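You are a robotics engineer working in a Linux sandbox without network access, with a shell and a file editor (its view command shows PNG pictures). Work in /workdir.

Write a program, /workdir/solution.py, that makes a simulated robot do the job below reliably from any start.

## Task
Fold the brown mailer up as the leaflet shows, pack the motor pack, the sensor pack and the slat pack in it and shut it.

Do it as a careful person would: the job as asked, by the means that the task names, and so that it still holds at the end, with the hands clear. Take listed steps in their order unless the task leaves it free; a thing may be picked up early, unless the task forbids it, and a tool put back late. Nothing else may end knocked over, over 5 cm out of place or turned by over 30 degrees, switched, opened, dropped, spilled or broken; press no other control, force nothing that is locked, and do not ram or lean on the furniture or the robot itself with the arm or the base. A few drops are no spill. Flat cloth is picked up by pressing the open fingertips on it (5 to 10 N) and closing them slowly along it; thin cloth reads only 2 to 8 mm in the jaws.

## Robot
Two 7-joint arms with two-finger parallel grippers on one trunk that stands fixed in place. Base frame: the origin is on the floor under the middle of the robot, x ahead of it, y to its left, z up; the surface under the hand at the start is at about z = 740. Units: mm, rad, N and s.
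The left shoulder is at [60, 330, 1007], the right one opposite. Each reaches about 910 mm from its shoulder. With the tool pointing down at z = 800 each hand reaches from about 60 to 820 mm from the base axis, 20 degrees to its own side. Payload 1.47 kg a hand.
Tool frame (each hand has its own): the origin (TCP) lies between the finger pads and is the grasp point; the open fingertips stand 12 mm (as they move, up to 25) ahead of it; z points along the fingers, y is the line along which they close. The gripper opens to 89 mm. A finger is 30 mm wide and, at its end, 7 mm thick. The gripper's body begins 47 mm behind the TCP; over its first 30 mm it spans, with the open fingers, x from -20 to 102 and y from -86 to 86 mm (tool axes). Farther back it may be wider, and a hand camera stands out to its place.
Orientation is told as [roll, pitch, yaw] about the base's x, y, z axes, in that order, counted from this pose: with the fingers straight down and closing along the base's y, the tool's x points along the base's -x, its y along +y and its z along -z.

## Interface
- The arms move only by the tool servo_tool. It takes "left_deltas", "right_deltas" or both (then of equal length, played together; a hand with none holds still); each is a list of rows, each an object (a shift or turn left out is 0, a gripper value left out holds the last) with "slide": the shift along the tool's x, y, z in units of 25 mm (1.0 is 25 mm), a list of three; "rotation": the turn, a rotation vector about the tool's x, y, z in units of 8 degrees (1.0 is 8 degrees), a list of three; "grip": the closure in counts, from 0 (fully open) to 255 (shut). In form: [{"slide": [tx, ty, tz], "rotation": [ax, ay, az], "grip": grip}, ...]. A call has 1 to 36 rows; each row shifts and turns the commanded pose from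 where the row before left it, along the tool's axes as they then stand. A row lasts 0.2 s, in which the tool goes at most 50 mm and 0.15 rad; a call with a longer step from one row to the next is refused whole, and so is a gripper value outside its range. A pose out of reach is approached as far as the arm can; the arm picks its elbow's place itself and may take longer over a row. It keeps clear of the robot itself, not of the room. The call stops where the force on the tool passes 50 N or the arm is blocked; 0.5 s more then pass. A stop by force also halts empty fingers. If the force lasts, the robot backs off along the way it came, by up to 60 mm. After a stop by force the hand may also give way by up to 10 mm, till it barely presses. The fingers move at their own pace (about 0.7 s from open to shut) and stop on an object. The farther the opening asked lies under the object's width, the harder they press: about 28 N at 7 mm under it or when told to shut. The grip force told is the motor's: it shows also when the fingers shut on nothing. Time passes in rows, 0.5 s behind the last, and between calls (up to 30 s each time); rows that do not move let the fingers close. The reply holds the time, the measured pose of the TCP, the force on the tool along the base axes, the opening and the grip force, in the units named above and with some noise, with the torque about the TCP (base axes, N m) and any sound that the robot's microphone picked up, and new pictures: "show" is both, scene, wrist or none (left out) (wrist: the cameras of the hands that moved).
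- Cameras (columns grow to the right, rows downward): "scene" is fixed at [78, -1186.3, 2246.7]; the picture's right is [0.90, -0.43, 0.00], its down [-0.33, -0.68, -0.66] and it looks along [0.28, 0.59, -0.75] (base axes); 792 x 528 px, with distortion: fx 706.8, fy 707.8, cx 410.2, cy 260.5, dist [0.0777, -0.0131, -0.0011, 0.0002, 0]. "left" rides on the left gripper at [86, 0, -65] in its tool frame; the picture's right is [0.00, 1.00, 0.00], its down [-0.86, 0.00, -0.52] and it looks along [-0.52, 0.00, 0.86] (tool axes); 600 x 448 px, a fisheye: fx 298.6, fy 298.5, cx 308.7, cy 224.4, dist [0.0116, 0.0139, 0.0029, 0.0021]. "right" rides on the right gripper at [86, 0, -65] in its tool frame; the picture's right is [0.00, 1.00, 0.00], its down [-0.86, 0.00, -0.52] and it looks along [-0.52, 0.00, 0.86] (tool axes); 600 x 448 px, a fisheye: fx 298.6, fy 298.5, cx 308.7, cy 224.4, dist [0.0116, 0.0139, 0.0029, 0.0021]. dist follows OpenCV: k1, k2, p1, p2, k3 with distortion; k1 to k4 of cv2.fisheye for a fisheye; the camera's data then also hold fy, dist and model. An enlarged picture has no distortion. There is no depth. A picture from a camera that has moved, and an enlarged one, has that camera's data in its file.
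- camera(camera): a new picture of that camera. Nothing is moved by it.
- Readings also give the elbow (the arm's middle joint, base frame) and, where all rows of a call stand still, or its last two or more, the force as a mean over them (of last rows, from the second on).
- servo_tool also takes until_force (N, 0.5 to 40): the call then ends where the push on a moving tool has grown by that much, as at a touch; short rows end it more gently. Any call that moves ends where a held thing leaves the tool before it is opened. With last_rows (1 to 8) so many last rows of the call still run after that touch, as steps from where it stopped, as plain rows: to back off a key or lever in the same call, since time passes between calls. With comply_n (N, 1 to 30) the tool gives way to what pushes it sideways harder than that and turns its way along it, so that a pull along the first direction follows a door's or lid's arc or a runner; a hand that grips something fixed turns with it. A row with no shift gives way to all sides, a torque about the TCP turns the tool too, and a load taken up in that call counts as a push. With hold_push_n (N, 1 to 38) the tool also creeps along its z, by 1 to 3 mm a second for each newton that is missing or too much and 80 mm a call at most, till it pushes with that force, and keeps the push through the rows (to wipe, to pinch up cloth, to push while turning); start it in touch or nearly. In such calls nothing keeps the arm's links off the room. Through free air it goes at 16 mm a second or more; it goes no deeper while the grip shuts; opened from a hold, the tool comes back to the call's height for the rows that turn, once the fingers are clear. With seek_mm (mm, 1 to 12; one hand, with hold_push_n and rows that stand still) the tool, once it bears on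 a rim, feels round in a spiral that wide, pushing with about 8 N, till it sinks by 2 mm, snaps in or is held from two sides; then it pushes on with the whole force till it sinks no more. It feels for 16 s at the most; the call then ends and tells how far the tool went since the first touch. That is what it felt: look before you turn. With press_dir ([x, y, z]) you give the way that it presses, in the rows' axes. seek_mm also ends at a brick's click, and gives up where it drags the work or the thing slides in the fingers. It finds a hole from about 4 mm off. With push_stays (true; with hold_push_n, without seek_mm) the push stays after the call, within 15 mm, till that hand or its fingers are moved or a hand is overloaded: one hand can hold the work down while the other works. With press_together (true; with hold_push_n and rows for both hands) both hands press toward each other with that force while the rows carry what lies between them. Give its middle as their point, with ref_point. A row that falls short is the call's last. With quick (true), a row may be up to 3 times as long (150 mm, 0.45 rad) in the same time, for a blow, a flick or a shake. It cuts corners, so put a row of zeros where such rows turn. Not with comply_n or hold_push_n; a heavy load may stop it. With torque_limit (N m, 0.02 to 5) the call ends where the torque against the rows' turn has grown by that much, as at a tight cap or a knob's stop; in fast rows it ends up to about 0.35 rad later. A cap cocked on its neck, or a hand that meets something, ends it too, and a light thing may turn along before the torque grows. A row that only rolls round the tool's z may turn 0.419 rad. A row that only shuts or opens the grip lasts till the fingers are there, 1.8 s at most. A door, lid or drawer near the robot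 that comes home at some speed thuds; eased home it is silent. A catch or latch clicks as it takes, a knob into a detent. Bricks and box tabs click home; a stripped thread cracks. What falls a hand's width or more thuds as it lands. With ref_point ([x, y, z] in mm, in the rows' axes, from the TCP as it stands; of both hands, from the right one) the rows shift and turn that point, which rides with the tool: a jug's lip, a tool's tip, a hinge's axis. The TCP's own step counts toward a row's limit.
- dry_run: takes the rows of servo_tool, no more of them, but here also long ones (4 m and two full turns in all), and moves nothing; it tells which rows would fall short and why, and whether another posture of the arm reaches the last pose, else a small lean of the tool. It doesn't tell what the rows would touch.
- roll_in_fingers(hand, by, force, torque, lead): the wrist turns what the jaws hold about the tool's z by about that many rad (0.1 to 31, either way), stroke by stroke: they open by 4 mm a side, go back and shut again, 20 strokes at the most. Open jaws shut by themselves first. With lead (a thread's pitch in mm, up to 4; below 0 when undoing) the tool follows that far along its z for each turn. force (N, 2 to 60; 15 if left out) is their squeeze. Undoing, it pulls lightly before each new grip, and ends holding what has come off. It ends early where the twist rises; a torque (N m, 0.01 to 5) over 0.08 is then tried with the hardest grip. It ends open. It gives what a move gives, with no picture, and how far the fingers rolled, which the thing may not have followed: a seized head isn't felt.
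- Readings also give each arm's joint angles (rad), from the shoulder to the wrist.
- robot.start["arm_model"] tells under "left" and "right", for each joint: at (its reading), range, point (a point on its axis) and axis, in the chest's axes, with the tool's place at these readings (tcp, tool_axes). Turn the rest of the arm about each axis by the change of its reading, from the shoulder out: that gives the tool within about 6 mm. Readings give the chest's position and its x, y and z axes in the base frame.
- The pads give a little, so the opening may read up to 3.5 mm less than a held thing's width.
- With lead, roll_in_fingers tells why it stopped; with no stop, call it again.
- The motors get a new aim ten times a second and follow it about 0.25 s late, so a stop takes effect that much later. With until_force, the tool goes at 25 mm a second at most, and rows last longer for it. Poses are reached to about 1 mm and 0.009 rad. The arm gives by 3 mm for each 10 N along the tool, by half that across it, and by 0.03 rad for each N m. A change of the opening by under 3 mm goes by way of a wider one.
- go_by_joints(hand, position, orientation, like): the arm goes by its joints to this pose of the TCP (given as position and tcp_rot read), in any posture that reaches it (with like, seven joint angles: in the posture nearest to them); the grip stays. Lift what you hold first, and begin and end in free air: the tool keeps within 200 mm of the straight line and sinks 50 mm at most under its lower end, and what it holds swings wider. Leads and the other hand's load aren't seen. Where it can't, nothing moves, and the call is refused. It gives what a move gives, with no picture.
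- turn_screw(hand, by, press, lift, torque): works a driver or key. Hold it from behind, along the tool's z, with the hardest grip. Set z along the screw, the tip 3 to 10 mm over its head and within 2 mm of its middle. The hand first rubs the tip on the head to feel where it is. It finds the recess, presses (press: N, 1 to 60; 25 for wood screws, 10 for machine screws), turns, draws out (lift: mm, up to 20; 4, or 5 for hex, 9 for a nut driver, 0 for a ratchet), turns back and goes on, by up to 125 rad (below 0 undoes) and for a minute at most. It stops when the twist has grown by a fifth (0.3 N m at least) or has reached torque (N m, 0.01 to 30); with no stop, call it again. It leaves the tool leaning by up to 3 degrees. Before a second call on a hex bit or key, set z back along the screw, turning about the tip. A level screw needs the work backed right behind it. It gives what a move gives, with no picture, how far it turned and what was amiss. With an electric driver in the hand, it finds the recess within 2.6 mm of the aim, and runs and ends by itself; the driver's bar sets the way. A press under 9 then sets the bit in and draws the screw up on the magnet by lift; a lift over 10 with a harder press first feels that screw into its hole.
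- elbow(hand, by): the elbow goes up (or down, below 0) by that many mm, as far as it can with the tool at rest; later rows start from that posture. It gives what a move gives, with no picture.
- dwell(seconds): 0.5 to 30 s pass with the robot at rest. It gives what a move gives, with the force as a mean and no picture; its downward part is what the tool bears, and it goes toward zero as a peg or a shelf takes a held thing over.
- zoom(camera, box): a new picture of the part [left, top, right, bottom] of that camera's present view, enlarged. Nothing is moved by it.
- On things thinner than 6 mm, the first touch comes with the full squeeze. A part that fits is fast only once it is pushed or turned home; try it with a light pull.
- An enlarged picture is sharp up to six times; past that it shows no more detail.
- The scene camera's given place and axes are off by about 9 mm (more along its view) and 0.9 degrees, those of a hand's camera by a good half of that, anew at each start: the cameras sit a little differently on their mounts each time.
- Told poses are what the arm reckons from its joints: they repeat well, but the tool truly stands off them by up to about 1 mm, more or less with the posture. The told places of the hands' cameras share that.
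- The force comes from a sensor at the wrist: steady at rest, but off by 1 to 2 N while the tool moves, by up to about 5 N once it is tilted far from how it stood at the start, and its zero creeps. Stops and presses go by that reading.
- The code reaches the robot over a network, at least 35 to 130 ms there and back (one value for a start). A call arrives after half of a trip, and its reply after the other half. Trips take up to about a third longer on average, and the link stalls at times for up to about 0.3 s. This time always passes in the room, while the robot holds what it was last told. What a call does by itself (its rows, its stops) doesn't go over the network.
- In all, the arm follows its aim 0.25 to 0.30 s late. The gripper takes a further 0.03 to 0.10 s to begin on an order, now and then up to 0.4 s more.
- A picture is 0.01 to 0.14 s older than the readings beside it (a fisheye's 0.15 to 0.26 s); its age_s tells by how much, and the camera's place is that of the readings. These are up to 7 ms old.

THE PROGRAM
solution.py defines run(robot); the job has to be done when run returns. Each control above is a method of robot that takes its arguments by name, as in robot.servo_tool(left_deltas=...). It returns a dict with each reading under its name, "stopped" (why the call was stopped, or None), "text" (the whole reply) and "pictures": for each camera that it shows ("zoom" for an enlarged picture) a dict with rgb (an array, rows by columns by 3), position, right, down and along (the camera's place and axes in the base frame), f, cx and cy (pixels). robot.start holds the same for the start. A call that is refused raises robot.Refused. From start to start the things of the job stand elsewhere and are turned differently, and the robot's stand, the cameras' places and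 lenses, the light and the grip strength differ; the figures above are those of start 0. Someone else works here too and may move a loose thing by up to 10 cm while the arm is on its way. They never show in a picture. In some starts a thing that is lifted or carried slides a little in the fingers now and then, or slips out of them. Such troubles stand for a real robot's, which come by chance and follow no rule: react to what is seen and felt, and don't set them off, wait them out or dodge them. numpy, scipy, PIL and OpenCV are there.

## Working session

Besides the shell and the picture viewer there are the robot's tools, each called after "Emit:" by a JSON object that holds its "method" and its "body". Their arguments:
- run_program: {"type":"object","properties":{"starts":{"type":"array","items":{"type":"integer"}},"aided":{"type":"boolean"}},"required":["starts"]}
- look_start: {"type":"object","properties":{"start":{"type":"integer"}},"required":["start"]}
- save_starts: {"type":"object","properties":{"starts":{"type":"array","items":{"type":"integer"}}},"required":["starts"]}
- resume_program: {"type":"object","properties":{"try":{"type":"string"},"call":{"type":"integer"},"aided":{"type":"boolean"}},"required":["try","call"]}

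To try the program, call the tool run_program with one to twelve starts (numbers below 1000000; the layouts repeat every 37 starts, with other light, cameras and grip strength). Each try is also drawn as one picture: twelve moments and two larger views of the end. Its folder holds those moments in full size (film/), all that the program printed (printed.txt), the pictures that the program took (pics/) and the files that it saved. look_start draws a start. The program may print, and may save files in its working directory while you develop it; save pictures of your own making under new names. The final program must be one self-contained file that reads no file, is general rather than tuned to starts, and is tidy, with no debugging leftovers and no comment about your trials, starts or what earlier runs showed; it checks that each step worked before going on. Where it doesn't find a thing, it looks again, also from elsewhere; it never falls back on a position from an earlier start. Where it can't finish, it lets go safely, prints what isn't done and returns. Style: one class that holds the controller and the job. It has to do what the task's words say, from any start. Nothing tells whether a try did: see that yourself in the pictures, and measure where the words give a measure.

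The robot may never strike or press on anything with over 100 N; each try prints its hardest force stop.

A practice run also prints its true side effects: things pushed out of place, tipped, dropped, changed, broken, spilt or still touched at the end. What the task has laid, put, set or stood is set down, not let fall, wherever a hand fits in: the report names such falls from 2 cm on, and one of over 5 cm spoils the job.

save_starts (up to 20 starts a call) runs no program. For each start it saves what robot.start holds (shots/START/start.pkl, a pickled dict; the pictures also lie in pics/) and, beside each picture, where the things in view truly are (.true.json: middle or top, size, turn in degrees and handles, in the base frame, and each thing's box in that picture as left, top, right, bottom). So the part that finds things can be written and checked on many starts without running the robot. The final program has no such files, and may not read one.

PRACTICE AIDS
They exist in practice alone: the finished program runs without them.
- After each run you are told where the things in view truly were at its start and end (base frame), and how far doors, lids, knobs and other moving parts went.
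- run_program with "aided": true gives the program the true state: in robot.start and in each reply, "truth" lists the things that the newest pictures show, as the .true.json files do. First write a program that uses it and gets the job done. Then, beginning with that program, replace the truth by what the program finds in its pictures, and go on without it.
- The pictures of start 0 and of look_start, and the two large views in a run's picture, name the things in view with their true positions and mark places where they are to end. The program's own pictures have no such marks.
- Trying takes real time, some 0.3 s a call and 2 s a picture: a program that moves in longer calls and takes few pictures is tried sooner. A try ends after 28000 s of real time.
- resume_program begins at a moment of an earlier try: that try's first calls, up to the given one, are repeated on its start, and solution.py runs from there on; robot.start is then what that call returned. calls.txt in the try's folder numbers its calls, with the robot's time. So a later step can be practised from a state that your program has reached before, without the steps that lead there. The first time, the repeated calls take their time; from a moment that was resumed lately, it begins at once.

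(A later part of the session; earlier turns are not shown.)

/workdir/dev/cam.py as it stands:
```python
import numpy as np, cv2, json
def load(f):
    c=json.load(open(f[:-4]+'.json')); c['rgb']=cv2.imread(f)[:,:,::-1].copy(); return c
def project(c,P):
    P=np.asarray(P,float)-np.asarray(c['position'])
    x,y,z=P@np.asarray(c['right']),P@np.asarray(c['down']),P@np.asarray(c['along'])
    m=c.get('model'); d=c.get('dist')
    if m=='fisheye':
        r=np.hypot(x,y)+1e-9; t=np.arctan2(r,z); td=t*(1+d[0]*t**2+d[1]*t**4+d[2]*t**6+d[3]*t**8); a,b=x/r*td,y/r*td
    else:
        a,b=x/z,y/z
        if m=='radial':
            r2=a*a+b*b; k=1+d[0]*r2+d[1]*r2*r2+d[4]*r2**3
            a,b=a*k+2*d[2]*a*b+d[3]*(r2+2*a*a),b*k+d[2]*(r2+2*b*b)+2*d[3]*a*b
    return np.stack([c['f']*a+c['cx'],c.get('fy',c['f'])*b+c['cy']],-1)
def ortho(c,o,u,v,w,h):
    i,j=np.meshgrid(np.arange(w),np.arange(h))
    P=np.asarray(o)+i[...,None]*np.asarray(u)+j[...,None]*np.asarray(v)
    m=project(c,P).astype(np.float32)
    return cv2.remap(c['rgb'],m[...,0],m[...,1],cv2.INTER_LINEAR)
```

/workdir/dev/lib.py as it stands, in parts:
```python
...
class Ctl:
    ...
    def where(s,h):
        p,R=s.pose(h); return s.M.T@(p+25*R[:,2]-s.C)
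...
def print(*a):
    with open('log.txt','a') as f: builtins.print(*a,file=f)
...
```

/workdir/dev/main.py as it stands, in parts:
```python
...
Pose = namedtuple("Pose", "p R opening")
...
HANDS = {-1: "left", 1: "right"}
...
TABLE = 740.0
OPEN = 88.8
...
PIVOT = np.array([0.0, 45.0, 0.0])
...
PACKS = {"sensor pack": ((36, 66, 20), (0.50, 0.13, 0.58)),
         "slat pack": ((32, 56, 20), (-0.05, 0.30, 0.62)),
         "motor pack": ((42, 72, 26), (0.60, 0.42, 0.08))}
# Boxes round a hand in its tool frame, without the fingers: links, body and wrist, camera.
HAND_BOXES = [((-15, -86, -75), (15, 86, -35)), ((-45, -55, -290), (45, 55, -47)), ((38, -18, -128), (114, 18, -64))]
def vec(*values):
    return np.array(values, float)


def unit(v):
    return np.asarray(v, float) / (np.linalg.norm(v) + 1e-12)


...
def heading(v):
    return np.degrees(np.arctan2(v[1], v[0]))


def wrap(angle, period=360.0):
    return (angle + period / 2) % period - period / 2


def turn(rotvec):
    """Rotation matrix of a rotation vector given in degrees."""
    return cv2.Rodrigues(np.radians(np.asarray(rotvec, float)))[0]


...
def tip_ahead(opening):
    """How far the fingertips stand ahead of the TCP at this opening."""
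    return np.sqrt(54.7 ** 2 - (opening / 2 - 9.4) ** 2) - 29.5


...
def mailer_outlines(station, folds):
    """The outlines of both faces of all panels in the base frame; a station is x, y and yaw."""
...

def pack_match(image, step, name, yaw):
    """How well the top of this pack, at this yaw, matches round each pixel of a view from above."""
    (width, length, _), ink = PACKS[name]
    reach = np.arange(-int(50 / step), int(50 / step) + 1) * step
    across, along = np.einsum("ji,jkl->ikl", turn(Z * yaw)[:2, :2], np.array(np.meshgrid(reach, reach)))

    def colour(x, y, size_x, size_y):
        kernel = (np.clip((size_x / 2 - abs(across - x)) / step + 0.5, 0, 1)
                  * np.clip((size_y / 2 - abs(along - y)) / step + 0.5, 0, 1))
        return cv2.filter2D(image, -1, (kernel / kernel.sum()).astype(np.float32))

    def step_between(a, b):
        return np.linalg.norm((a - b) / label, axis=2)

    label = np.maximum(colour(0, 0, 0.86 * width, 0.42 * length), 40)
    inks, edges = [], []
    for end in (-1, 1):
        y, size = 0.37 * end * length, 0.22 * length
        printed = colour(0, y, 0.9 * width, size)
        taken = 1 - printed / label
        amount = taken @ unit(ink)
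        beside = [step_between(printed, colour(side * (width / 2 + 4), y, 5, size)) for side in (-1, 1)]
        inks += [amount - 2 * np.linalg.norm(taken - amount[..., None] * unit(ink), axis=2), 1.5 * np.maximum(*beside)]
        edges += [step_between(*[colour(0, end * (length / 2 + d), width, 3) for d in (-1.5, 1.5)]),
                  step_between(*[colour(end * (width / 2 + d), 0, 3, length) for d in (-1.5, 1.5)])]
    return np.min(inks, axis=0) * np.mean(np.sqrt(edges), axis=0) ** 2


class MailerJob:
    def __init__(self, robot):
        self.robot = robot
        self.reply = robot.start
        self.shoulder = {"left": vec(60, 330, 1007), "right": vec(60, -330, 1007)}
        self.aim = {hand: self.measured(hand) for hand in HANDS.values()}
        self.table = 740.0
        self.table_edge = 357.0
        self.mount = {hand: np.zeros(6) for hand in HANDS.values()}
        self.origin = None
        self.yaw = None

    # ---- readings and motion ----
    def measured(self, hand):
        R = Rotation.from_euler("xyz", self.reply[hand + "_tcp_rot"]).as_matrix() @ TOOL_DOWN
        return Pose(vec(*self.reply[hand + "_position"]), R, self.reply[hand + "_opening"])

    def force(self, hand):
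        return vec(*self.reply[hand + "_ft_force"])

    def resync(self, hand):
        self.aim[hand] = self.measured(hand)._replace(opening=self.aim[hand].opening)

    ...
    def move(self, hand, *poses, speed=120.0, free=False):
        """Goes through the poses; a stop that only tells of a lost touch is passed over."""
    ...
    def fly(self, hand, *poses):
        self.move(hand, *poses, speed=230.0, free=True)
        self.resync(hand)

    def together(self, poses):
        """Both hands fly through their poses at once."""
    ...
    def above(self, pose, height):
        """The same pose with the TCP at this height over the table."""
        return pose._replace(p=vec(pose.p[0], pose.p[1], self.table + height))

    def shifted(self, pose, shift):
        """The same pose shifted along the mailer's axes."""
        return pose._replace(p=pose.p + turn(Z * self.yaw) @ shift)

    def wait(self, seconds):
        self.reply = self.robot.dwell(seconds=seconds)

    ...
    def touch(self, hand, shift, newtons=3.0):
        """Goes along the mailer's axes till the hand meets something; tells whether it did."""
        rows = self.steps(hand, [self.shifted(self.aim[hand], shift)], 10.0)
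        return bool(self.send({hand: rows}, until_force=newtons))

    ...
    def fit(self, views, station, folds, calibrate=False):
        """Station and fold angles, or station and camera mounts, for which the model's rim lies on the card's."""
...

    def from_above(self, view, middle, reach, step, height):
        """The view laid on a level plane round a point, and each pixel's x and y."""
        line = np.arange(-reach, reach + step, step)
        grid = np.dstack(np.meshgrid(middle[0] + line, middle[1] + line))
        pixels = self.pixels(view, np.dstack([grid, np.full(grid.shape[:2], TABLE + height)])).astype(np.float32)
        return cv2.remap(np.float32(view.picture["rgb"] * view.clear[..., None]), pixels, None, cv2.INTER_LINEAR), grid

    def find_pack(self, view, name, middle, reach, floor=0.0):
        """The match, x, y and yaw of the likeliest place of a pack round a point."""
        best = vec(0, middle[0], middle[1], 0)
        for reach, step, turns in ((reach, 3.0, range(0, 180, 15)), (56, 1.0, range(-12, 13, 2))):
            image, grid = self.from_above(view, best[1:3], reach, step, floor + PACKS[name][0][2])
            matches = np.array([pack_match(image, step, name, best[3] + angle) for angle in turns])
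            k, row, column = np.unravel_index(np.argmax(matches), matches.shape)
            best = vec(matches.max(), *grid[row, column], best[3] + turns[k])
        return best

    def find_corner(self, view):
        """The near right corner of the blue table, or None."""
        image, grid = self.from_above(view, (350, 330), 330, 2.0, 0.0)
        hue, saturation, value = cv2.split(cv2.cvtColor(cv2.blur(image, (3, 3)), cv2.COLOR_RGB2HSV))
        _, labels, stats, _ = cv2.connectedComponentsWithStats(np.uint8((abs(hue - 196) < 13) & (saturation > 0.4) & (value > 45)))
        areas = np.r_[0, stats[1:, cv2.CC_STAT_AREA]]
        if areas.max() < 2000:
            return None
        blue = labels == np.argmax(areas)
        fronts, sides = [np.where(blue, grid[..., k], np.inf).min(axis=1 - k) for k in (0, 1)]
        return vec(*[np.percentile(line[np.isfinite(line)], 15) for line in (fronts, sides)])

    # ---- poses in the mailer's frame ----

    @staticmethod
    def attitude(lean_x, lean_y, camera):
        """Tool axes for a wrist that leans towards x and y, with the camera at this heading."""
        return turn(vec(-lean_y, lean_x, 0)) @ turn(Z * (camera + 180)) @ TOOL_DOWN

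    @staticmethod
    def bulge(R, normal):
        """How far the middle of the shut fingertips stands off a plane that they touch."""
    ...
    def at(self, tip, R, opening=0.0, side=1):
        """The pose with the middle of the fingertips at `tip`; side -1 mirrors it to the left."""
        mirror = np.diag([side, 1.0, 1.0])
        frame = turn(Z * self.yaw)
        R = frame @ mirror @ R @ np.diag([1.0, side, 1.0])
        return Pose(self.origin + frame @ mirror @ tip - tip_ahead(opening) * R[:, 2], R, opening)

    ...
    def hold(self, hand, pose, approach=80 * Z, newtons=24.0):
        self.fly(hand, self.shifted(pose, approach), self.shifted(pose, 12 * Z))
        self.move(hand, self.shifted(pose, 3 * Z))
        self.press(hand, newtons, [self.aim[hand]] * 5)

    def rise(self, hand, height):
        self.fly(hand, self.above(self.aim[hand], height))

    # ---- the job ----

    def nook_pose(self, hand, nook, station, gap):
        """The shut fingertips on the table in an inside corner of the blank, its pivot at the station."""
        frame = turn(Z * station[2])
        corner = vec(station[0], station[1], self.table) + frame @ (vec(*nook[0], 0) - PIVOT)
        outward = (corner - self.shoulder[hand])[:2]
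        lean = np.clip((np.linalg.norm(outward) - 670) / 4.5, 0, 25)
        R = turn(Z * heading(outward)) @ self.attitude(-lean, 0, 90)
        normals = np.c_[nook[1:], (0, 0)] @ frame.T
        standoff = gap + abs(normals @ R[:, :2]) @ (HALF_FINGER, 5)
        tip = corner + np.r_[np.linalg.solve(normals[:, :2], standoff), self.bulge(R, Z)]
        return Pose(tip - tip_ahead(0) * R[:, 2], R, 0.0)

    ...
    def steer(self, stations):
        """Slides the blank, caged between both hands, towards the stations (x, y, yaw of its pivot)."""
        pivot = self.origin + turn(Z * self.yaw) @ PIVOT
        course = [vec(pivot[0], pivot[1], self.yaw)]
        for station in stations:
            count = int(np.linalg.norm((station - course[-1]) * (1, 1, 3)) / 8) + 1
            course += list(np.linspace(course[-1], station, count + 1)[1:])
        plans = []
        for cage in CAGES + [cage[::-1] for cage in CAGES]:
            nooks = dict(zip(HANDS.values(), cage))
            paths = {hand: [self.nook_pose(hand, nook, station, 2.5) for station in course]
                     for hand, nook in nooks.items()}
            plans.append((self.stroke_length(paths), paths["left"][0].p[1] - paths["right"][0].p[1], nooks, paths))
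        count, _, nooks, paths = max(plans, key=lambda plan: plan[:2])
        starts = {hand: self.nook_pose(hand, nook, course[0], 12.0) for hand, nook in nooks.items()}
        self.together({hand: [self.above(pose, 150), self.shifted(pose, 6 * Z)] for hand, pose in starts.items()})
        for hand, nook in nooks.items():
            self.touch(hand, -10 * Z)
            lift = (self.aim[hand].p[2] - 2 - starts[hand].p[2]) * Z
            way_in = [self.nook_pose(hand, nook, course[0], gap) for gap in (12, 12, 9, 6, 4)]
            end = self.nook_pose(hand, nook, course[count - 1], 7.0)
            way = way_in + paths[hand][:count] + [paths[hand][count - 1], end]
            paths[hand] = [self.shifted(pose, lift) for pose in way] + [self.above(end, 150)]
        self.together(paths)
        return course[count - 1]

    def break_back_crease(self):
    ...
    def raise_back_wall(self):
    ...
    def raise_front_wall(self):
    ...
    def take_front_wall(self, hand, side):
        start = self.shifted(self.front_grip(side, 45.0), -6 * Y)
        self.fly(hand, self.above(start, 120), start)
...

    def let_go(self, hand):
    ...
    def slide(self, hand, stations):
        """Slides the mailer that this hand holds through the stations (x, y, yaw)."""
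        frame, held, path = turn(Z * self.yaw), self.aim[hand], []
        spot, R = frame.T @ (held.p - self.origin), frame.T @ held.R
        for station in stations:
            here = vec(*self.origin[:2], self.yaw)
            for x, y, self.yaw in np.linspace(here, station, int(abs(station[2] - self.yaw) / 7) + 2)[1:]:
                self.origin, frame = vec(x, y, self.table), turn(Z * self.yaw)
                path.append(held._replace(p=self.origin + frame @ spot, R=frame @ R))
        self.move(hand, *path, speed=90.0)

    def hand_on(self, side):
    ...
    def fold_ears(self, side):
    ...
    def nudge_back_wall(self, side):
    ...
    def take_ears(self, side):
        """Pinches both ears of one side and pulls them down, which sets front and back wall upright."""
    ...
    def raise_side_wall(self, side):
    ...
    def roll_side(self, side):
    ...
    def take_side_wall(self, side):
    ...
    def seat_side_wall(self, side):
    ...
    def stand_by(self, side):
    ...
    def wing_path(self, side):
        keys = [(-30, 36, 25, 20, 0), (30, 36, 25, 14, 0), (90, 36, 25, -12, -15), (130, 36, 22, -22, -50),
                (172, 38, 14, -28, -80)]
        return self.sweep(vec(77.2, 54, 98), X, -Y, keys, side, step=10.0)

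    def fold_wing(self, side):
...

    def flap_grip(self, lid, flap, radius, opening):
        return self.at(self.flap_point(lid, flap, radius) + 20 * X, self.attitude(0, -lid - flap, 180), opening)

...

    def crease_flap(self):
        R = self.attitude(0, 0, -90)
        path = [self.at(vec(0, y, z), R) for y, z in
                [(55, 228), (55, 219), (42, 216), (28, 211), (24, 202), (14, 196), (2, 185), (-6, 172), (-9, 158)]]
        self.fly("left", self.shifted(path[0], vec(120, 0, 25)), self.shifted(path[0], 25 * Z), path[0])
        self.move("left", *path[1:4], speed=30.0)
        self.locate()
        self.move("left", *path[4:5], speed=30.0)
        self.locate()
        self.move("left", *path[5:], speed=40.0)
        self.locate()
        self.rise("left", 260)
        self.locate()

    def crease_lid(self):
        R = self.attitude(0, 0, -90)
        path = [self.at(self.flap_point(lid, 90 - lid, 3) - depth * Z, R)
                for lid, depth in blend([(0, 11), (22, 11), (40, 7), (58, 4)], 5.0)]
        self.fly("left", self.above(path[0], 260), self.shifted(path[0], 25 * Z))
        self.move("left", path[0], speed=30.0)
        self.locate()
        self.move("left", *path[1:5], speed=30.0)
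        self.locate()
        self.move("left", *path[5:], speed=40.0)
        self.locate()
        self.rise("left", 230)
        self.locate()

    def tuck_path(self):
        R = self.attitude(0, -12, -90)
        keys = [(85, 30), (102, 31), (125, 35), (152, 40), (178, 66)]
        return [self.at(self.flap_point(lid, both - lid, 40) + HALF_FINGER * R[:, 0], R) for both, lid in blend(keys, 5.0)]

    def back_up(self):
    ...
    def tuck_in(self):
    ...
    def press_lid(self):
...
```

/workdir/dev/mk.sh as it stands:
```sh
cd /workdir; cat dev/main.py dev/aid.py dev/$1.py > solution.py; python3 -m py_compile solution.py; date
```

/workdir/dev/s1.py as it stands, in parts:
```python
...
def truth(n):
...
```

```bash
cd /workdir && python3 - <<'E'
import re
s=open('dev/main.py').read()
def cut(a,b,new):
    global s
    i=s.index(a); k=s.index(b,i) if b else len(s)
    s=s[:i]+new+s[k:]
s=s.replace("self.table_edge","self.room[0]").replace("        self.table = 740.0\n","").replace("        self.room[0] = 357.0\n","        self.room = None\n        self.folds = {}\n").replace("self.table","TABLE")
s=re.sub(r"\n +self\.locate\(\)","",s)
cut("def pack_match(","    def step_between",'''def pack_match(image, step, name):
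    """How well the top of this pack, lengthwise down the image, matches round each pixel of a view from above."""
    (width, length, _), ink = PACKS[name]

    def colour(x, y, *size):
        mean = cv2.blur(image, [int(extent / step) | 1 for extent in size])
        return np.roll(mean, (-round(y / step), -round(x / step)), (0, 1))

''')
s=s.replace("for d in (-1.5, 1.5)","for d in (-2, 2)")
cut("    def from_above(","    def find_corner",'''    def from_above(self, view, station, reach, step, height):
        """The view laid on a level plane round a station, and each pixel's x and y."""
        line = np.arange(-reach, reach + step, step)
        grid = np.dstack(np.meshgrid(line, line)) @ turn(Z * station[2])[:2, :2].T + station[:2]
        pixels = self.pixels(view, np.dstack([grid, np.full(grid.shape[:2], TABLE + height)])).astype(np.float32)
        return cv2.remap(np.float32(view.picture["rgb"] * view.clear[..., None]), pixels, None, cv2.INTER_LINEAR), grid

    def find_pack(self, view, name, middle, reach):
        """The match, x, y and yaw of the likeliest place of a pack round a point."""
        best = vec(-1, middle[0], middle[1], 0)
        for reach, step, turns in ((reach + 45, 3.0, range(0, 180, 15)), (56, 1.0, range(-12, 13, 2))):
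            for station in [best[1:] + angle * Z for angle in turns]:
                image, grid = self.from_above(view, station, reach, step, PACKS[name][0][2])
                match = np.where(np.all(grid - self.room > (140, 20), axis=2), -1, pack_match(image, step, name))
                if match.max() > best[0] or station[2] == best[3] + turns[0]:
                    best = vec(match.max(), *grid.reshape(-1, 2)[np.argmax(match)], station[2])
        return best

''')
s=s.replace("self.from_above(view, (350, 330), 330, 2.0, 0.0)","self.from_above(view, vec(350, 330, 0), 330, 2.0, 0.0)")
cut("    def find_pack(","    def find_corner",'''    def find_pack(self, view, name, middle, reach):
        """The match, x, y and yaw of the likeliest place of a pack round a point, off the other table's work."""
        best = vec(0, middle[0], middle[1], 0)
        for reach, step, turns in ((reach + 45, 3.0, range(0, 180, 15)), (56, 1.0, range(-12, 13, 2))):
            found = []
            for angle in turns:
                image, grid = self.from_above(view, best[1:] + angle * Z, reach, step, PACKS[name][0][2])
                match = np.where(np.all(grid - self.room > (140, 20), axis=2), -1, pack_match(image, step, name))
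                found.append((match.max(), *grid.reshape(-1, 2)[np.argmax(match)], best[3] + angle))
            best = vec(*max(found))
        return best

''')
s=s.replace('''    # ---- poses in the mailer's frame ----
''','''    def upright(self, hand, spot, height, camera):
        """The open hand pointing down, as near to this spot and camera heading as the arm allows."""
        shoulder = self.shoulder[hand][:2]
        outward = np.asarray(spot[:2]) - shoulder
        spot = shoulder + unit(outward) * np.clip(np.linalg.norm(outward), 300, 770 - 0.55 * height)
        camera = heading(outward) + np.clip(wrap(camera - heading(outward)), -150, 150)
        return Pose(vec(*spot, TABLE + height), self.attitude(0, 0, camera), OPEN)

    def lookout(self, hand, camera=0.0, height=315.0):
        """The pose from which this hand overlooks the mailer from its own side."""
        side = 1 if hand == "left" else -1
        middle = np.vstack(mailer_outlines(self.station, self.folds)).mean(axis=0)
        return self.upright(hand, middle + (30, 220 * side, 0), height, camera * side)

    def look(self, poses):
        """Views from these poses, to which the hands go up first and then across."""
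        self.together({hand: [self.above(self.aim[hand], max(self.aim[hand].p[2] - TABLE, 190)), pose]
                       for hand, pose in poses.items()})
        self.wait(0.5)
        return [self.view(hand) for hand in poses]

    def survey(self, expected=None, hands=("left", "right")):
        """Looks at the mailer with the free hands and takes over its station and fold angles."""
        folds = {**self.folds, **(expected or {})}
        views = self.look({hand: self.lookout(hand) for hand in hands})
        self.station, self.folds, mismatch = self.find_mailer(views, self.station, folds, range(-30, 31, 10))
        return views, mismatch

    # ---- poses in the mailer's frame ----
''')
s=s.replace('''        self.origin = None
        self.yaw = None
''','''        self.station = None

    @property
    def origin(self):
        return vec(*self.station[:2], TABLE)

    @property
    def yaw(self):
        return self.station[2]
''')
s=s.replace('''            here = vec(*self.origin[:2], self.yaw)
            for x, y, self.yaw in np.linspace(here, station, int(abs(station[2] - self.yaw) / 7) + 2)[1:]:
                self.origin, frame = vec(x, y, TABLE), turn(Z * self.yaw)
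''','''            for self.station in np.linspace(self.station, station, int(abs(station[2] - self.yaw) / 7) + 2)[1:]:
                frame = turn(Z * self.yaw)
''')
s=s.replace('''        return course[count - 1]
''','''        self.station = course[count - 1] - turn(Z * course[count - 1][2]) @ PIVOT

    def lay_blank(self):
        """Lays the blank with its lid away from the robot and its front wall over the table's edge."""
        goal = self.bench(120, -125, (-520, -405), -90)
        for _ in range(7):
            pivot = self.station + turn(Z * self.yaw) @ PIVOT
            goal[2] = self.yaw + wrap(goal[2] - self.yaw)
            if np.all(abs(pivot - goal) < (9, 15, 5)):
                return
            middle = self.room + (188, -505)
            spin = [vec(*middle, self.yaw), vec(*middle, goal[2])] if abs(goal[2] - self.yaw) > 15 else []
            self.steer(spin + [goal])
            self.survey()
        raise RuntimeError("the blank does not come to lie at the table's edge")
''')
s=s.replace('''    # ---- the job ----
''','''    def bench(self, depth, y, limits, yaw):
        """A station this far behind the table's edge, as near to y as the limits from its left end allow."""
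        return vec(self.room[0] + depth, np.clip(y, *(self.room[1] + vec(*limits))), yaw)

    # ---- the job ----

    def look_round(self):
        """Finds the blank, the cameras' true mounts and the near left corner of the grey table."""
        views = [self.view(hand, self.reply["pictures"][hand]) for hand in HANDS.values()]
        self.station = self.find_mailer(views, vec(560, -200, 0), {}, range(0, 360, 15))[0]
        views = []
        for camera, height in ((170, 260), (90, 190), (0, 315)):
            views += self.look({hand: self.lookout(hand, camera, height) for hand in HANDS.values()})
        self.station = self.find_mailer(views, self.station, {}, range(-30, 31, 15))[0]
        self.station = self.fit(views, self.station, {}, calibrate=True)[0]
        self.survey()
        view, = self.look({"left": self.upright("left", (400, 200), 315, 0)})
        self.room = self.find_corner(view) + (160, 0)

    def find_packs(self, names):
        """The stations of these packs, seen by the left hand."""
        found = {name: vec(0, 0, 0, 0) for name in names}
        for spot, camera in (((110, -200), 0), ((100, -150), 90), ((100, -330), -90), ((250, -400), 0)):
            view, = self.look({"left": self.upright("left", self.room + spot, 290, camera)})
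            for name in names:
                found[name] = max(found[name], self.find_pack(view, name, self.room + (100, -200), 380), key=lambda f: f[0])
            if min(match for match, *_ in found.values()) > 0.09:
                break
        return {name: place[1:] for name, place in found.items()}

    def pack_grip(self, name, station, lengthwise):
        """The pose of the left hand with its open jaws round a pack."""
        width, length, height = PACKS[name][0]
        outward = station[:2] - self.shoulder["left"][:2]
        ahead = heading(outward) + (0 if np.linalg.norm(outward) < 560 else -75)
        camera = ahead + wrap(station[2] + (0 if lengthwise else 90) - ahead, 180)
        R = turn(Z * camera) @ self.attitude(PACK_LEAN, 0, 0)
        opening = min((length if lengthwise else width) + 14, OPEN)
        return Pose(vec(*station[:2], TABLE + 11) - tip_ahead(opening - 14) * R[:, 2], R, opening)

    def finger_room(self, name, stations, lengthwise):
        """How far the open fingers stay from the other packs when they take this one."""
        grip = self.pack_grip(name, stations[name], lengthwise)
        fingers = np.array([(x, side * (grip.opening / 2 + y), 24) for side in (-1, 1)
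                            for x, y in ((-16, 0), (-16, 6), (-8, 13), (0, 13), (8, 13), (16, 6), (16, 0))])
        room = 10.0
        for other in stations.keys() - {name}:
            local = (grip.p + fingers @ grip.R.T - (*stations[other][:2], 0)) @ turn(Z * stations[other][2])
            room = min(room, (abs(local[:, :2]) - vec(*PACKS[other][0][:2]) / 2).max(axis=1).min())
        return room

    def pick(self, name, station, lengthwise=False):
        """Takes a pack after a close look at it; tells whether it is in the hand."""
        for _ in range(3):
            grip = self.pack_grip(name, station, lengthwise)
            self.fly("left", self.above(grip, 120)._replace(opening=OPEN))
            self.wait(0.5)
            match, *seen = self.find_pack(self.view("left"), name, station, 130)
            moved, station = np.hypot(*(seen - station)[:2]), vec(*seen)
            if match < 0.04:
                return False
            if moved < 25:
                break
        grip = self.pack_grip(name, station, lengthwise)
        self.fly("left", self.shifted(grip, 60 * Z), self.shifted(grip, 24 * Z))
        if not self.touch("left", -24 * Z, 6.0):
            size = PACKS[name][0][lengthwise]
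            if abs(self.grip("left", size - 9) - size + 1.5) < 4:
                return True
            self.grip("left", grip.opening)
        self.rise("left", 120)
        return False

    def set_down(self, name, pose, height, gap):
        """Carries the held pack at this height to a pose and lets go; tells whether it was held till then."""
        held = self.measured("left").opening
        pose = pose._replace(opening=self.aim["left"].opening)
        self.fly("left", self.above(self.aim["left"], height), self.above(pose, height))
        if self.measured("left").opening < held - 4:
            return False
        self.fly("left", self.shifted(pose, 25 * Z))
        self.touch("left", -32 * Z, 3.0)
        self.grip("left", held + 2 * gap)
        self.rise("left", 130)
        return True

    def park_packs(self):
        """Clears the packs off the part of the table on which the mailer is folded."""
        for _ in range(8):
            stations = self.find_packs(PACKS)
            waiting = [name for name in PACKS if stations[name][1] < self.room[1] + PARKING[name][1] - 45]
            if not waiting:
                return
            options = [(self.finger_room(name, stations, lengthwise) - 5 * lengthwise - 100 * (name == "motor pack"),
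                        name, lengthwise) for name in waiting for lengthwise in (False, True)]
            _, name, lengthwise = max(options)
            if self.pick(name, stations[name], lengthwise):
                self.set_down(name, self.pack_grip(name, vec(*(self.room + PARKING[name]), 90), lengthwise), 75, 7)
        raise RuntimeError("the packs could not be moved out of the way")

    def pack_in(self, name, x):
        for _ in range(4):
            place = self.at(vec(x, 3, 14), self.attitude(0, -PACK_LEAN, -90), PACKS[name][0][0])
            if self.pick(name, self.find_packs([name])[name]) and self.set_down(name, place, 115, 3):
                return
        raise RuntimeError(f"the {name} could not be put in")

    def spread_packs(self):
        gap = self.at(vec(-3, 3, 16), self.attitude(0, -PACK_LEAN, -90))
        self.fly("left", self.above(gap, 130), self.shifted(gap, 25 * Z))
        self.touch("left", -25 * Z, 4.0)
        self.move("left", *[self.aim["left"]._replace(opening=opening) for opening in np.linspace(4, 41, 10)])
        self.grip("left", 30.0)
        self.rise("left", 130)
''')
s=s.replace("# Boxes round a hand","""PACK_LEAN = 9.0
# Where the packs wait, from the grey table's near left corner.
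PARKING = {"motor pack": (80, -50), "sensor pack": (40, 55), "slat pack": (40, 145)}
# Boxes round a hand""")
cut("    def flap_grip(","    def crease_flap(","")
s=s.replace("(172, 38, 14, -28, -80)","(166, 38, 14, -27, -76)")
s=s.replace("(40, 7), (58, 4)]","(40, 8), (54, 7)]").replace("(152, 40), (178, 66)]","(156, 40), (181, 66)]")
s+='''
    def turn_round(self):
        """Takes the mailer by its front wall and turns its lid towards the robot."""
        self.fly("left", self.at(vec(-380, -20, 280), self.attitude(0, 0, 90), OPEN))
        self.fly("right", self.at(vec(200, -80, 130), self.attitude(10, 0, 150)))
        self.take_front_wall("right", -1)
        middle, yaw = self.room + (173, -505), self.yaw - 180 + wrap(-90 - self.yaw)
        depth = np.clip(480 - self.room[0], 80, 110)
        self.slide("right", [vec(*middle, self.yaw), vec(*middle, yaw), self.bench(depth, -60, (-445, -405), yaw)])

    def plan(self):
        def side_wall(side):
            hand = [self.hand_on(side)]
            self.raise_side_wall(side)
            self.survey({("outer wall", side): 89, ("wall top", side): 58, ("inner wall", side): 2}, hand)
            self.roll_side(side)
            self.survey({("outer wall", side): 90, ("wall top", side): 80, ("inner wall", side): 100}, hand)
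            self.seat_side_wall(side)
            self.folds.update({("wall top", side): 91, ("inner wall", side): 89})

        def ears(side):
            self.fold_ears(side)
            self.survey({("front ear", side): 89, ("back ear", side): 89}, [self.hand_on(side)])

        def to_packing():
            self.let_go("right")
            self.stand_by(-1)
            self.take_side_wall(1)
            self.slide("left", [self.bench(80, 0, (-400, -235), self.yaw + wrap(90 - self.yaw))])
            self.let_go("left")

        def wing(side):
            self.fold_wing(side)
            self.survey({("wing", side): 95})

        left, right = ["left"], ["right"]
        return [
            ("look", self.look_round),
            ("park", lambda: (self.park_packs(), self.survey())),
            ("lay", self.lay_blank),
            ("break", lambda: (self.break_back_crease(), self.survey({"back wall": 37, "lid": 1}))),
            ("back", lambda: (self.raise_back_wall(), self.survey({"back wall": 81}))),
            ("front", lambda: (self.raise_front_wall(), self.survey({"front wall": 81}))),
            ("turn", lambda: (self.turn_round(), self.survey({"front wall": 90}, left))),
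            ("ears1", lambda: ears(1)),
            ("clamp", lambda: (self.nudge_back_wall(1), self.take_ears(1), self.resync("left"), self.let_go("right"), self.stand_by(-1), self.survey({"back wall": 90}, right))),
            ("ears2", lambda: ears(-1)),
            ("side1", lambda: side_wall(-1)),
            ("swap", lambda: (self.take_side_wall(-1), self.let_go("left"), self.stand_by(1), self.survey({}, left))),
            ("side2", lambda: side_wall(1)),
            ("slide", lambda: (to_packing(), self.stand_by(1), self.survey())),
            ("motor", lambda: self.pack_in("motor pack", 30)),
            ("sensor", lambda: (self.pack_in("sensor pack", -33), self.spread_packs())),
            ("slat", lambda: (self.pack_in("slat pack", -6), self.stand_by(1), self.survey())),
            ("wing1", lambda: wing(1)),
            ("wing2", lambda: wing(-1)),
            ("flap", lambda: (self.back_up(), self.crease_flap(), self.survey({"flap": 46}, left))),
            ("lid", lambda: (self.crease_lid(), self.survey({"lid": 26}, left))),
            ("tuck", lambda: (self.tuck_in(), self.survey({"lid": 64, "flap": 106}, left))),
            ("press", lambda: (self.press_lid(), self.fly("right", self.shifted(self.aim["right"], vec(0, 30, 30))), self.survey({"lid": 91, "flap": 88}))),
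        ]
'''
open('dev/main.py','w').write(s)
E
cat > dev/aid.py <<'E'


import builtins, pickle, sys, traceback
np.set_printoptions(precision=1,suppress=True,linewidth=200)
def log(*a):
    with open('log.txt','a') as f: builtins.print(*a,file=f)
SHORT={'front wall':'fw','back wall':'bw','lid':'l','flap':'tf'}
for _s,_n in((1,'r'),(-1,'l')):
    SHORT.update({(k,_s):_n+v for k,v in{'front ear':'fe','back ear':'be','wing':'lw','outer wall':'ow','wall top':'wt','inner wall':'iw'}.items()})
class Tap:
    def __init__(s,r): s.r=r; s.start=r.start; s.Refused=r.Refused; s.T={}; s.n=0; s.eat(r.start)
    def eat(s,rep):
        for t in rep.get('truth',[]) if rep.get('pictures') else []: s.T[t['name'].replace('brown mailer ','')]=dict(t,at=rep['clock'])
    def __getattr__(s,k):
        def f(**a):
            s.n+=1; rep=getattr(s.r,k)(**a); s.eat(rep)
            for l in rep['text'].split('\n'):
                if 'heard' in l: log('   ',rep['clock'],l[:100])
            return rep
        return f
class Aid(MailerJob):
    loud=14; fix=True; nsur=0; quiet=False
    def __init__(s,r): super().__init__(Tap(r)); s.seen={}
    def send(s,paths,**o):
        t=super().send(paths,**o)
        f=sys._getframe(1)
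        while f.f_code.co_name in('move','fly','press','rise','together','touch','look'): f=f.f_back
        for h,p in paths.items():
            m=s.measured(h); F=turn(Z*s.yaw).T; q=s.reply[h+'_joint angles']
            extra=[l for l in s.reply['text'].split('\n') if not l.startswith(('clock','left_','right_','chest','stops so far','heard')) and 'joints allow' not in l]
            extra=[l[:110] for l in extra if not ('until_force' in o and 'limit' not in l)]
            e=F@(m.p-p[-1].p)
            odd=abs(q[6])>2.97 or s.reply[h+'_elbow'][2]<1030 or extra or (not o and (np.linalg.norm(s.force(h))>s.loud or np.linalg.norm(e)>s.loud+2))
            if odd: log(' ',f.f_code.co_name,h[0],s.reply['clock'],'e',e.round().astype(int),'F',(F@s.force(h)).round().astype(int),'q',vec(*q[4:]),'elb%.0f'%s.reply[h+'_elbow'][2],extra or '')
        return t
    def angles(s): return {''.join(w[0] for w in n.split()):t['now'] for n,t in s.robot.T.items() if 'now' in t}
    def changes(s):
        A=s.angles(); c={n:a for n,a in sorted(A.items()) if abs(a-s.seen.get(n,0))>2.5}; s.seen.update(c)
        return ' '.join('%s=%.0f'%i for i in c.items())
    def true_station(s):
        m=s.robot.T['brown mailer']; T={n:t for n,t in s.robot.T.items() if t['at']>m['at']-3}
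        L={'front wall':(0,-54),'back wall':(0,54),'left outer wall':(-88.3,0),'right outer wall':(88.3,0)}
        a=[(0,0)]+[L[n] for n in L if n in T]; b=[m['centre'][:2]]+[T[n]['pivot'][:2] for n in L if n in T]
        a=np.array(a)@[1,1j]; b=np.array(b)@[1,1j]
        r=np.sum((b-b.mean())*np.conj(a-a.mean()))+3000*np.exp(1j*np.radians(m['yaw'])); r/=abs(r); o=b.mean()-r*a.mean()
        return vec(o.real,o.imag,np.degrees(np.angle(r)))
    def note(s,cam='scene'):
        s.robot.camera(camera=cam)
        if s.robot.T: log('  .',sys._getframe(1).f_code.co_name,s.reply['clock'],s.true_station().round(),s.robot.T['brown mailer']['tilt'],s.changes())
    def view(s,hand,picture=None):
        v=super().view(hand,picture); v.picture['reply']={k:x for k,x in s.reply.items() if k not in('pictures','truth','text')}
        return v
    def keep(s,kind,views,**d):
        s.nsur+=1
        V=[(v.hand,dict(v.picture,rgb=cv2.imencode('.png',v.picture['rgb'])[1])) for v in views]
        pickle.dump(dict(d,views=V,mount=s.mount,room=s.room,T=s.robot.T,step=s.step,true=s.true_station() if s.robot.T else None,angles=s.angles()),open('v%02d_%s_%s.pkl'%(s.nsur,kind,s.step),'wb'))
    def find_mailer(s,views,guess,folds,turns):
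        r=super().find_mailer(views,guess,folds,turns); s.keep('m',views,guess=guess,folds=folds); s.found=r
        return r
    def survey(s,*a,**k):
        r=super().survey(*a,**k)
        if not s.robot.T: log('%s #%d %.0f'%(s.step,s.robot.n,s.reply['clock']),s.station.round(),'m%.2f'%s.found[2]); return r
        t=s.true_station(); e=s.station-t; e[2]=wrap(e[2]); A=s.angles()
        bad=' '.join('%s:%.0f/%.0f'%(SHORT[n],a,A.get(SHORT[n],0)) for n,a in s.folds.items() if abs(a-A.get(SHORT[n],0))>(4 if n in('back wall','front wall','lid') else 15))
        log('%s #%d %.0f'%(s.step,s.robot.n,s.reply['clock']),t.round().astype(int),'tilt%d'%s.robot.T['brown mailer']['tilt']*(s.robot.T['brown mailer']['tilt']>1),'e',e,'m%.2f'%s.found[2],s.changes(),'| '+bad if bad else '')
        if s.fix and np.linalg.norm(e*(1,1,2))>5: log('   FIXED'); s.station=s.station-e
        return r
    def find_pack(s,view,name,middle,reach):
        r=super().find_pack(view,name,middle,reach); t=s.robot.T.get(name)
        if t:
            e=np.r_[r[1:3]-t['centre'][:2],wrap(r[3]-t['yaw'],180)]
            if r[0]<.09 or abs(e).max()>3: log('  pack',name,reach,'%.3f'%r[0],e,t['centre'],t['tilt']); s.keep('p',[view],name=name,middle=middle,reach=reach)
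        return r
    def pick(s,*a):
        r=super().pick(*a)
        if not r: log('  pick failed',a)
        return r
    def set_down(s,*a):
        r=super().set_down(*a)
        if not r: log('  lost',a[0],s.reply['clock'])
        return r
    def go(s,first=None,last=None):
        P=s.plan(); N=[n for n,_ in P]
        for s.step,f in P[N.index(first) if first else 0:N.index(last)+1 if last else None]:
            try: f()
            except Exception as x:
                log('FAIL',s.step,s.reply['clock'],repr(x)[:200],[t.name+':%d'%t.lineno for t in traceback.extract_tb(x.__traceback__)][2:]); s.note(); return
            pickle.dump(dict(n=s.robot.n,clock=s.reply['clock'],**{k:getattr(s,k) for k in('mount','room','station','folds')}),open('state_%s.pkl'%s.step,'wb'))
            if s.step=='look': log('mount',s.mount['left'],s.mount['right'],'room',s.room)
            if s.step in('slat','press') and s.robot.T:
                t=s.true_station(); log('  packs',*[(((vec(*s.robot.T[n]['centre'])-vec(*t[:2],740))@turn(Z*t[2])).round(),round(wrap(s.robot.T[n]['yaw']-t[2],180))) for n in PACKS])
            if s.found[2]>.3: log('GIVE UP'); return
E
cat > dev/t1.py <<'E'
def run(robot):
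    Aid(robot).go(None,'lay')
E
sh dev/mk.sh t1; cat > dev/s3.py <<'E'
from s1 import truth,pickle,np
from main import *
import os,time
np.set_printoptions(precision=2,suppress=True,linewidth=200)
class R: pass
M=[]
for n in sorted(map(int,os.listdir('/workdir/shots'))):
    T=truth(n); r=R(); r.start=pickle.load(open(f'/workdir/shots/{n}/start.pkl','rb')); j=MailerJob(r)
    t=time.time(); V=[j.view(h,r.start['pictures'][h]) for h in('left',)]
    sh=T.get('folded pink t-shirt'); j.room=vec(357 if sh is None else sh['centre'][0]-293,j.find_corner(V[0])[1])
    for k in PACKS:
        p=j.find_pack(V[0],k,j.room+(100,-200),380); e=p[1:3]-T[k]['centre'][:2]; M.append(p[0])
        if abs(e).max()>14 or p[0]<.08: print(n,k,'%.3f %s %.0f'%(p[0],e.round(),wrap(p[3]-T[k]['yaw'],180)),(p[1:3]-j.room).round())
print(time.time()-t,np.percentile(M,[0,5,50,100]))
E
cd dev; python3 s3.py
```

```text
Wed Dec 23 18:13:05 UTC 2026
6 slat pack 0.161 [ 158. -268.] 1 [ 246. -374.]
9 slat pack 0.152 [ 221. -322.] -56 [ 315. -456.]
10 sensor pack 0.091 [ 178. -290.] 74 [ 277. -431.]
10 motor pack 0.360 [258. 284.] -14 [313.  18.]
20 sensor pack 0.104 [ 164. -143.] 13 [ 257. -290.]
20 slat pack 0.288 [ 180. -215.] 59 [ 227. -287.]
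21 motor pack 0.255 [178. 270.] 9 [248.   7.]
23 motor pack 0.129 [ 179. -161.] 49 [ 273. -341.]
26 motor pack 0.243 [136. 228.] -41 [218.  12.]
28 sensor pack 0.091 [ 203. -282.] 4 [ 308. -395.]
28 motor pack -0.000 [ 422. -247.] -46 [ 517. -454.]
31 slat pack 0.133 [ 134. -229.] -67 [ 301. -342.]
31 motor pack 0.062 [2. 3.] 2 [201. -23.]
33 sensor pack 0.094 [ 361. -102.] -89 [ 430. -273.]
33 slat pack 0.088 [ -13. -157.] 84 [  50. -237.]
33 motor pack 0.076 [ 75. 514.] 50 [134. 245.]
102 motor pack 0.251 [207. 234.] -13 [302.  17.]
1.4878551959991455 [0.   0.1  0.18 0.37]
```

```bash
cd /workdir && python3 - <<'E'
import re
s=open('dev/main.py').read()
def cut(a,b,new):
    global s
    i=s.index(a); k=s.index(b,i) if b else len(s)
    s=s[:i]+new+s[k:]
s=s.replace('''                match = np.where(np.all(grid - self.room > (140, 20), axis=2), -1, pack_match(image, step, name))
''','''                taken = np.any([np.all(grid - self.room > corner, axis=2) for corner in TAKEN], axis=0)
                match = np.where(taken, -1, pack_match(image, step, name))
''')
s=s.replace("# Boxes round a hand","""# Behind and left of these points, from the same corner, lie the folded shirts and the other table's work.
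TAKEN = [(165, -255), (125, 25)]
# Boxes round a hand""")
s=s.replace('''    return np.min(inks, axis=0) * np.mean''','''    seen = cv2.erode(np.uint8(image[..., 0] + image[..., 2] > 0), np.ones((int(length / step), int(width / step) + 6), np.uint8))
    return seen * np.min(inks, axis=0) * np.mean''')
cut("    def spread_packs(self):","    def nook_pose(",'''    def push_aside(self, name, side):
        """Pushes a pack in the box towards a side wall, leaving room for the lid's wing."""
        width, _, height = PACKS[name][0]
        start, end = [self.at(vec(x, 3, height - 4), self.attitude(0, -PACK_LEAN, -90), side=side)
                      for x in (10 - width / 2, 60 - width)]
        self.fly("left", self.above(start, 110), start)
        self.move("left", end, speed=30.0)
        self.move("left", self.shifted(end, -6 * side * X))
        self.rise("left", 130)
        self.note("left")

''')
cut('''            ("motor", lambda''','''            ("wing1"''','''            ("motor", lambda: (self.pack_in("motor pack", 25), self.push_aside("motor pack", 1))),
            ("sensor", lambda: (self.pack_in("sensor pack", -25), self.push_aside("sensor pack", -1), self.stand_by(1), self.survey())),
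            ("slat", lambda: (self.pack_in("slat pack", -6), self.stand_by(1), self.survey())),
''')
open('dev/main.py','w').write(s)
E
sh dev/mk.sh t1; cd dev; python3 s3.py
```

```text
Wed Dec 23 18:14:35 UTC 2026
9 slat pack 0.046 [ -65. -151.] 86 [  29. -285.]
20 sensor pack 0.056 [-4.  2.] -2 [  89. -145.]
20 slat pack 0.041 [  16. -162.] -53 [  63. -234.]
31 slat pack 0.007 [ -3. -40.] -86 [ 164. -153.]
31 motor pack 0.013 [-48. -78.] -30 [ 151. -104.]
33 sensor pack 0.001 [95.  4.] -75 [ 164. -167.]
33 slat pack 0.005 [  71. -205.] 24 [ 134. -285.]
33 motor pack 0.001 [ 41. 447.] -63 [100. 178.]
105 motor pack 0.017 [-53. -77.] -29 [146. -99.]
142 motor pack 0.022 [-46. -66.] -21 [ 153. -104.]
179 motor pack 0.019 [-50. -80.] -66 [ 149. -100.]
1.625178575515747 [0.   0.02 0.18 0.37]
```

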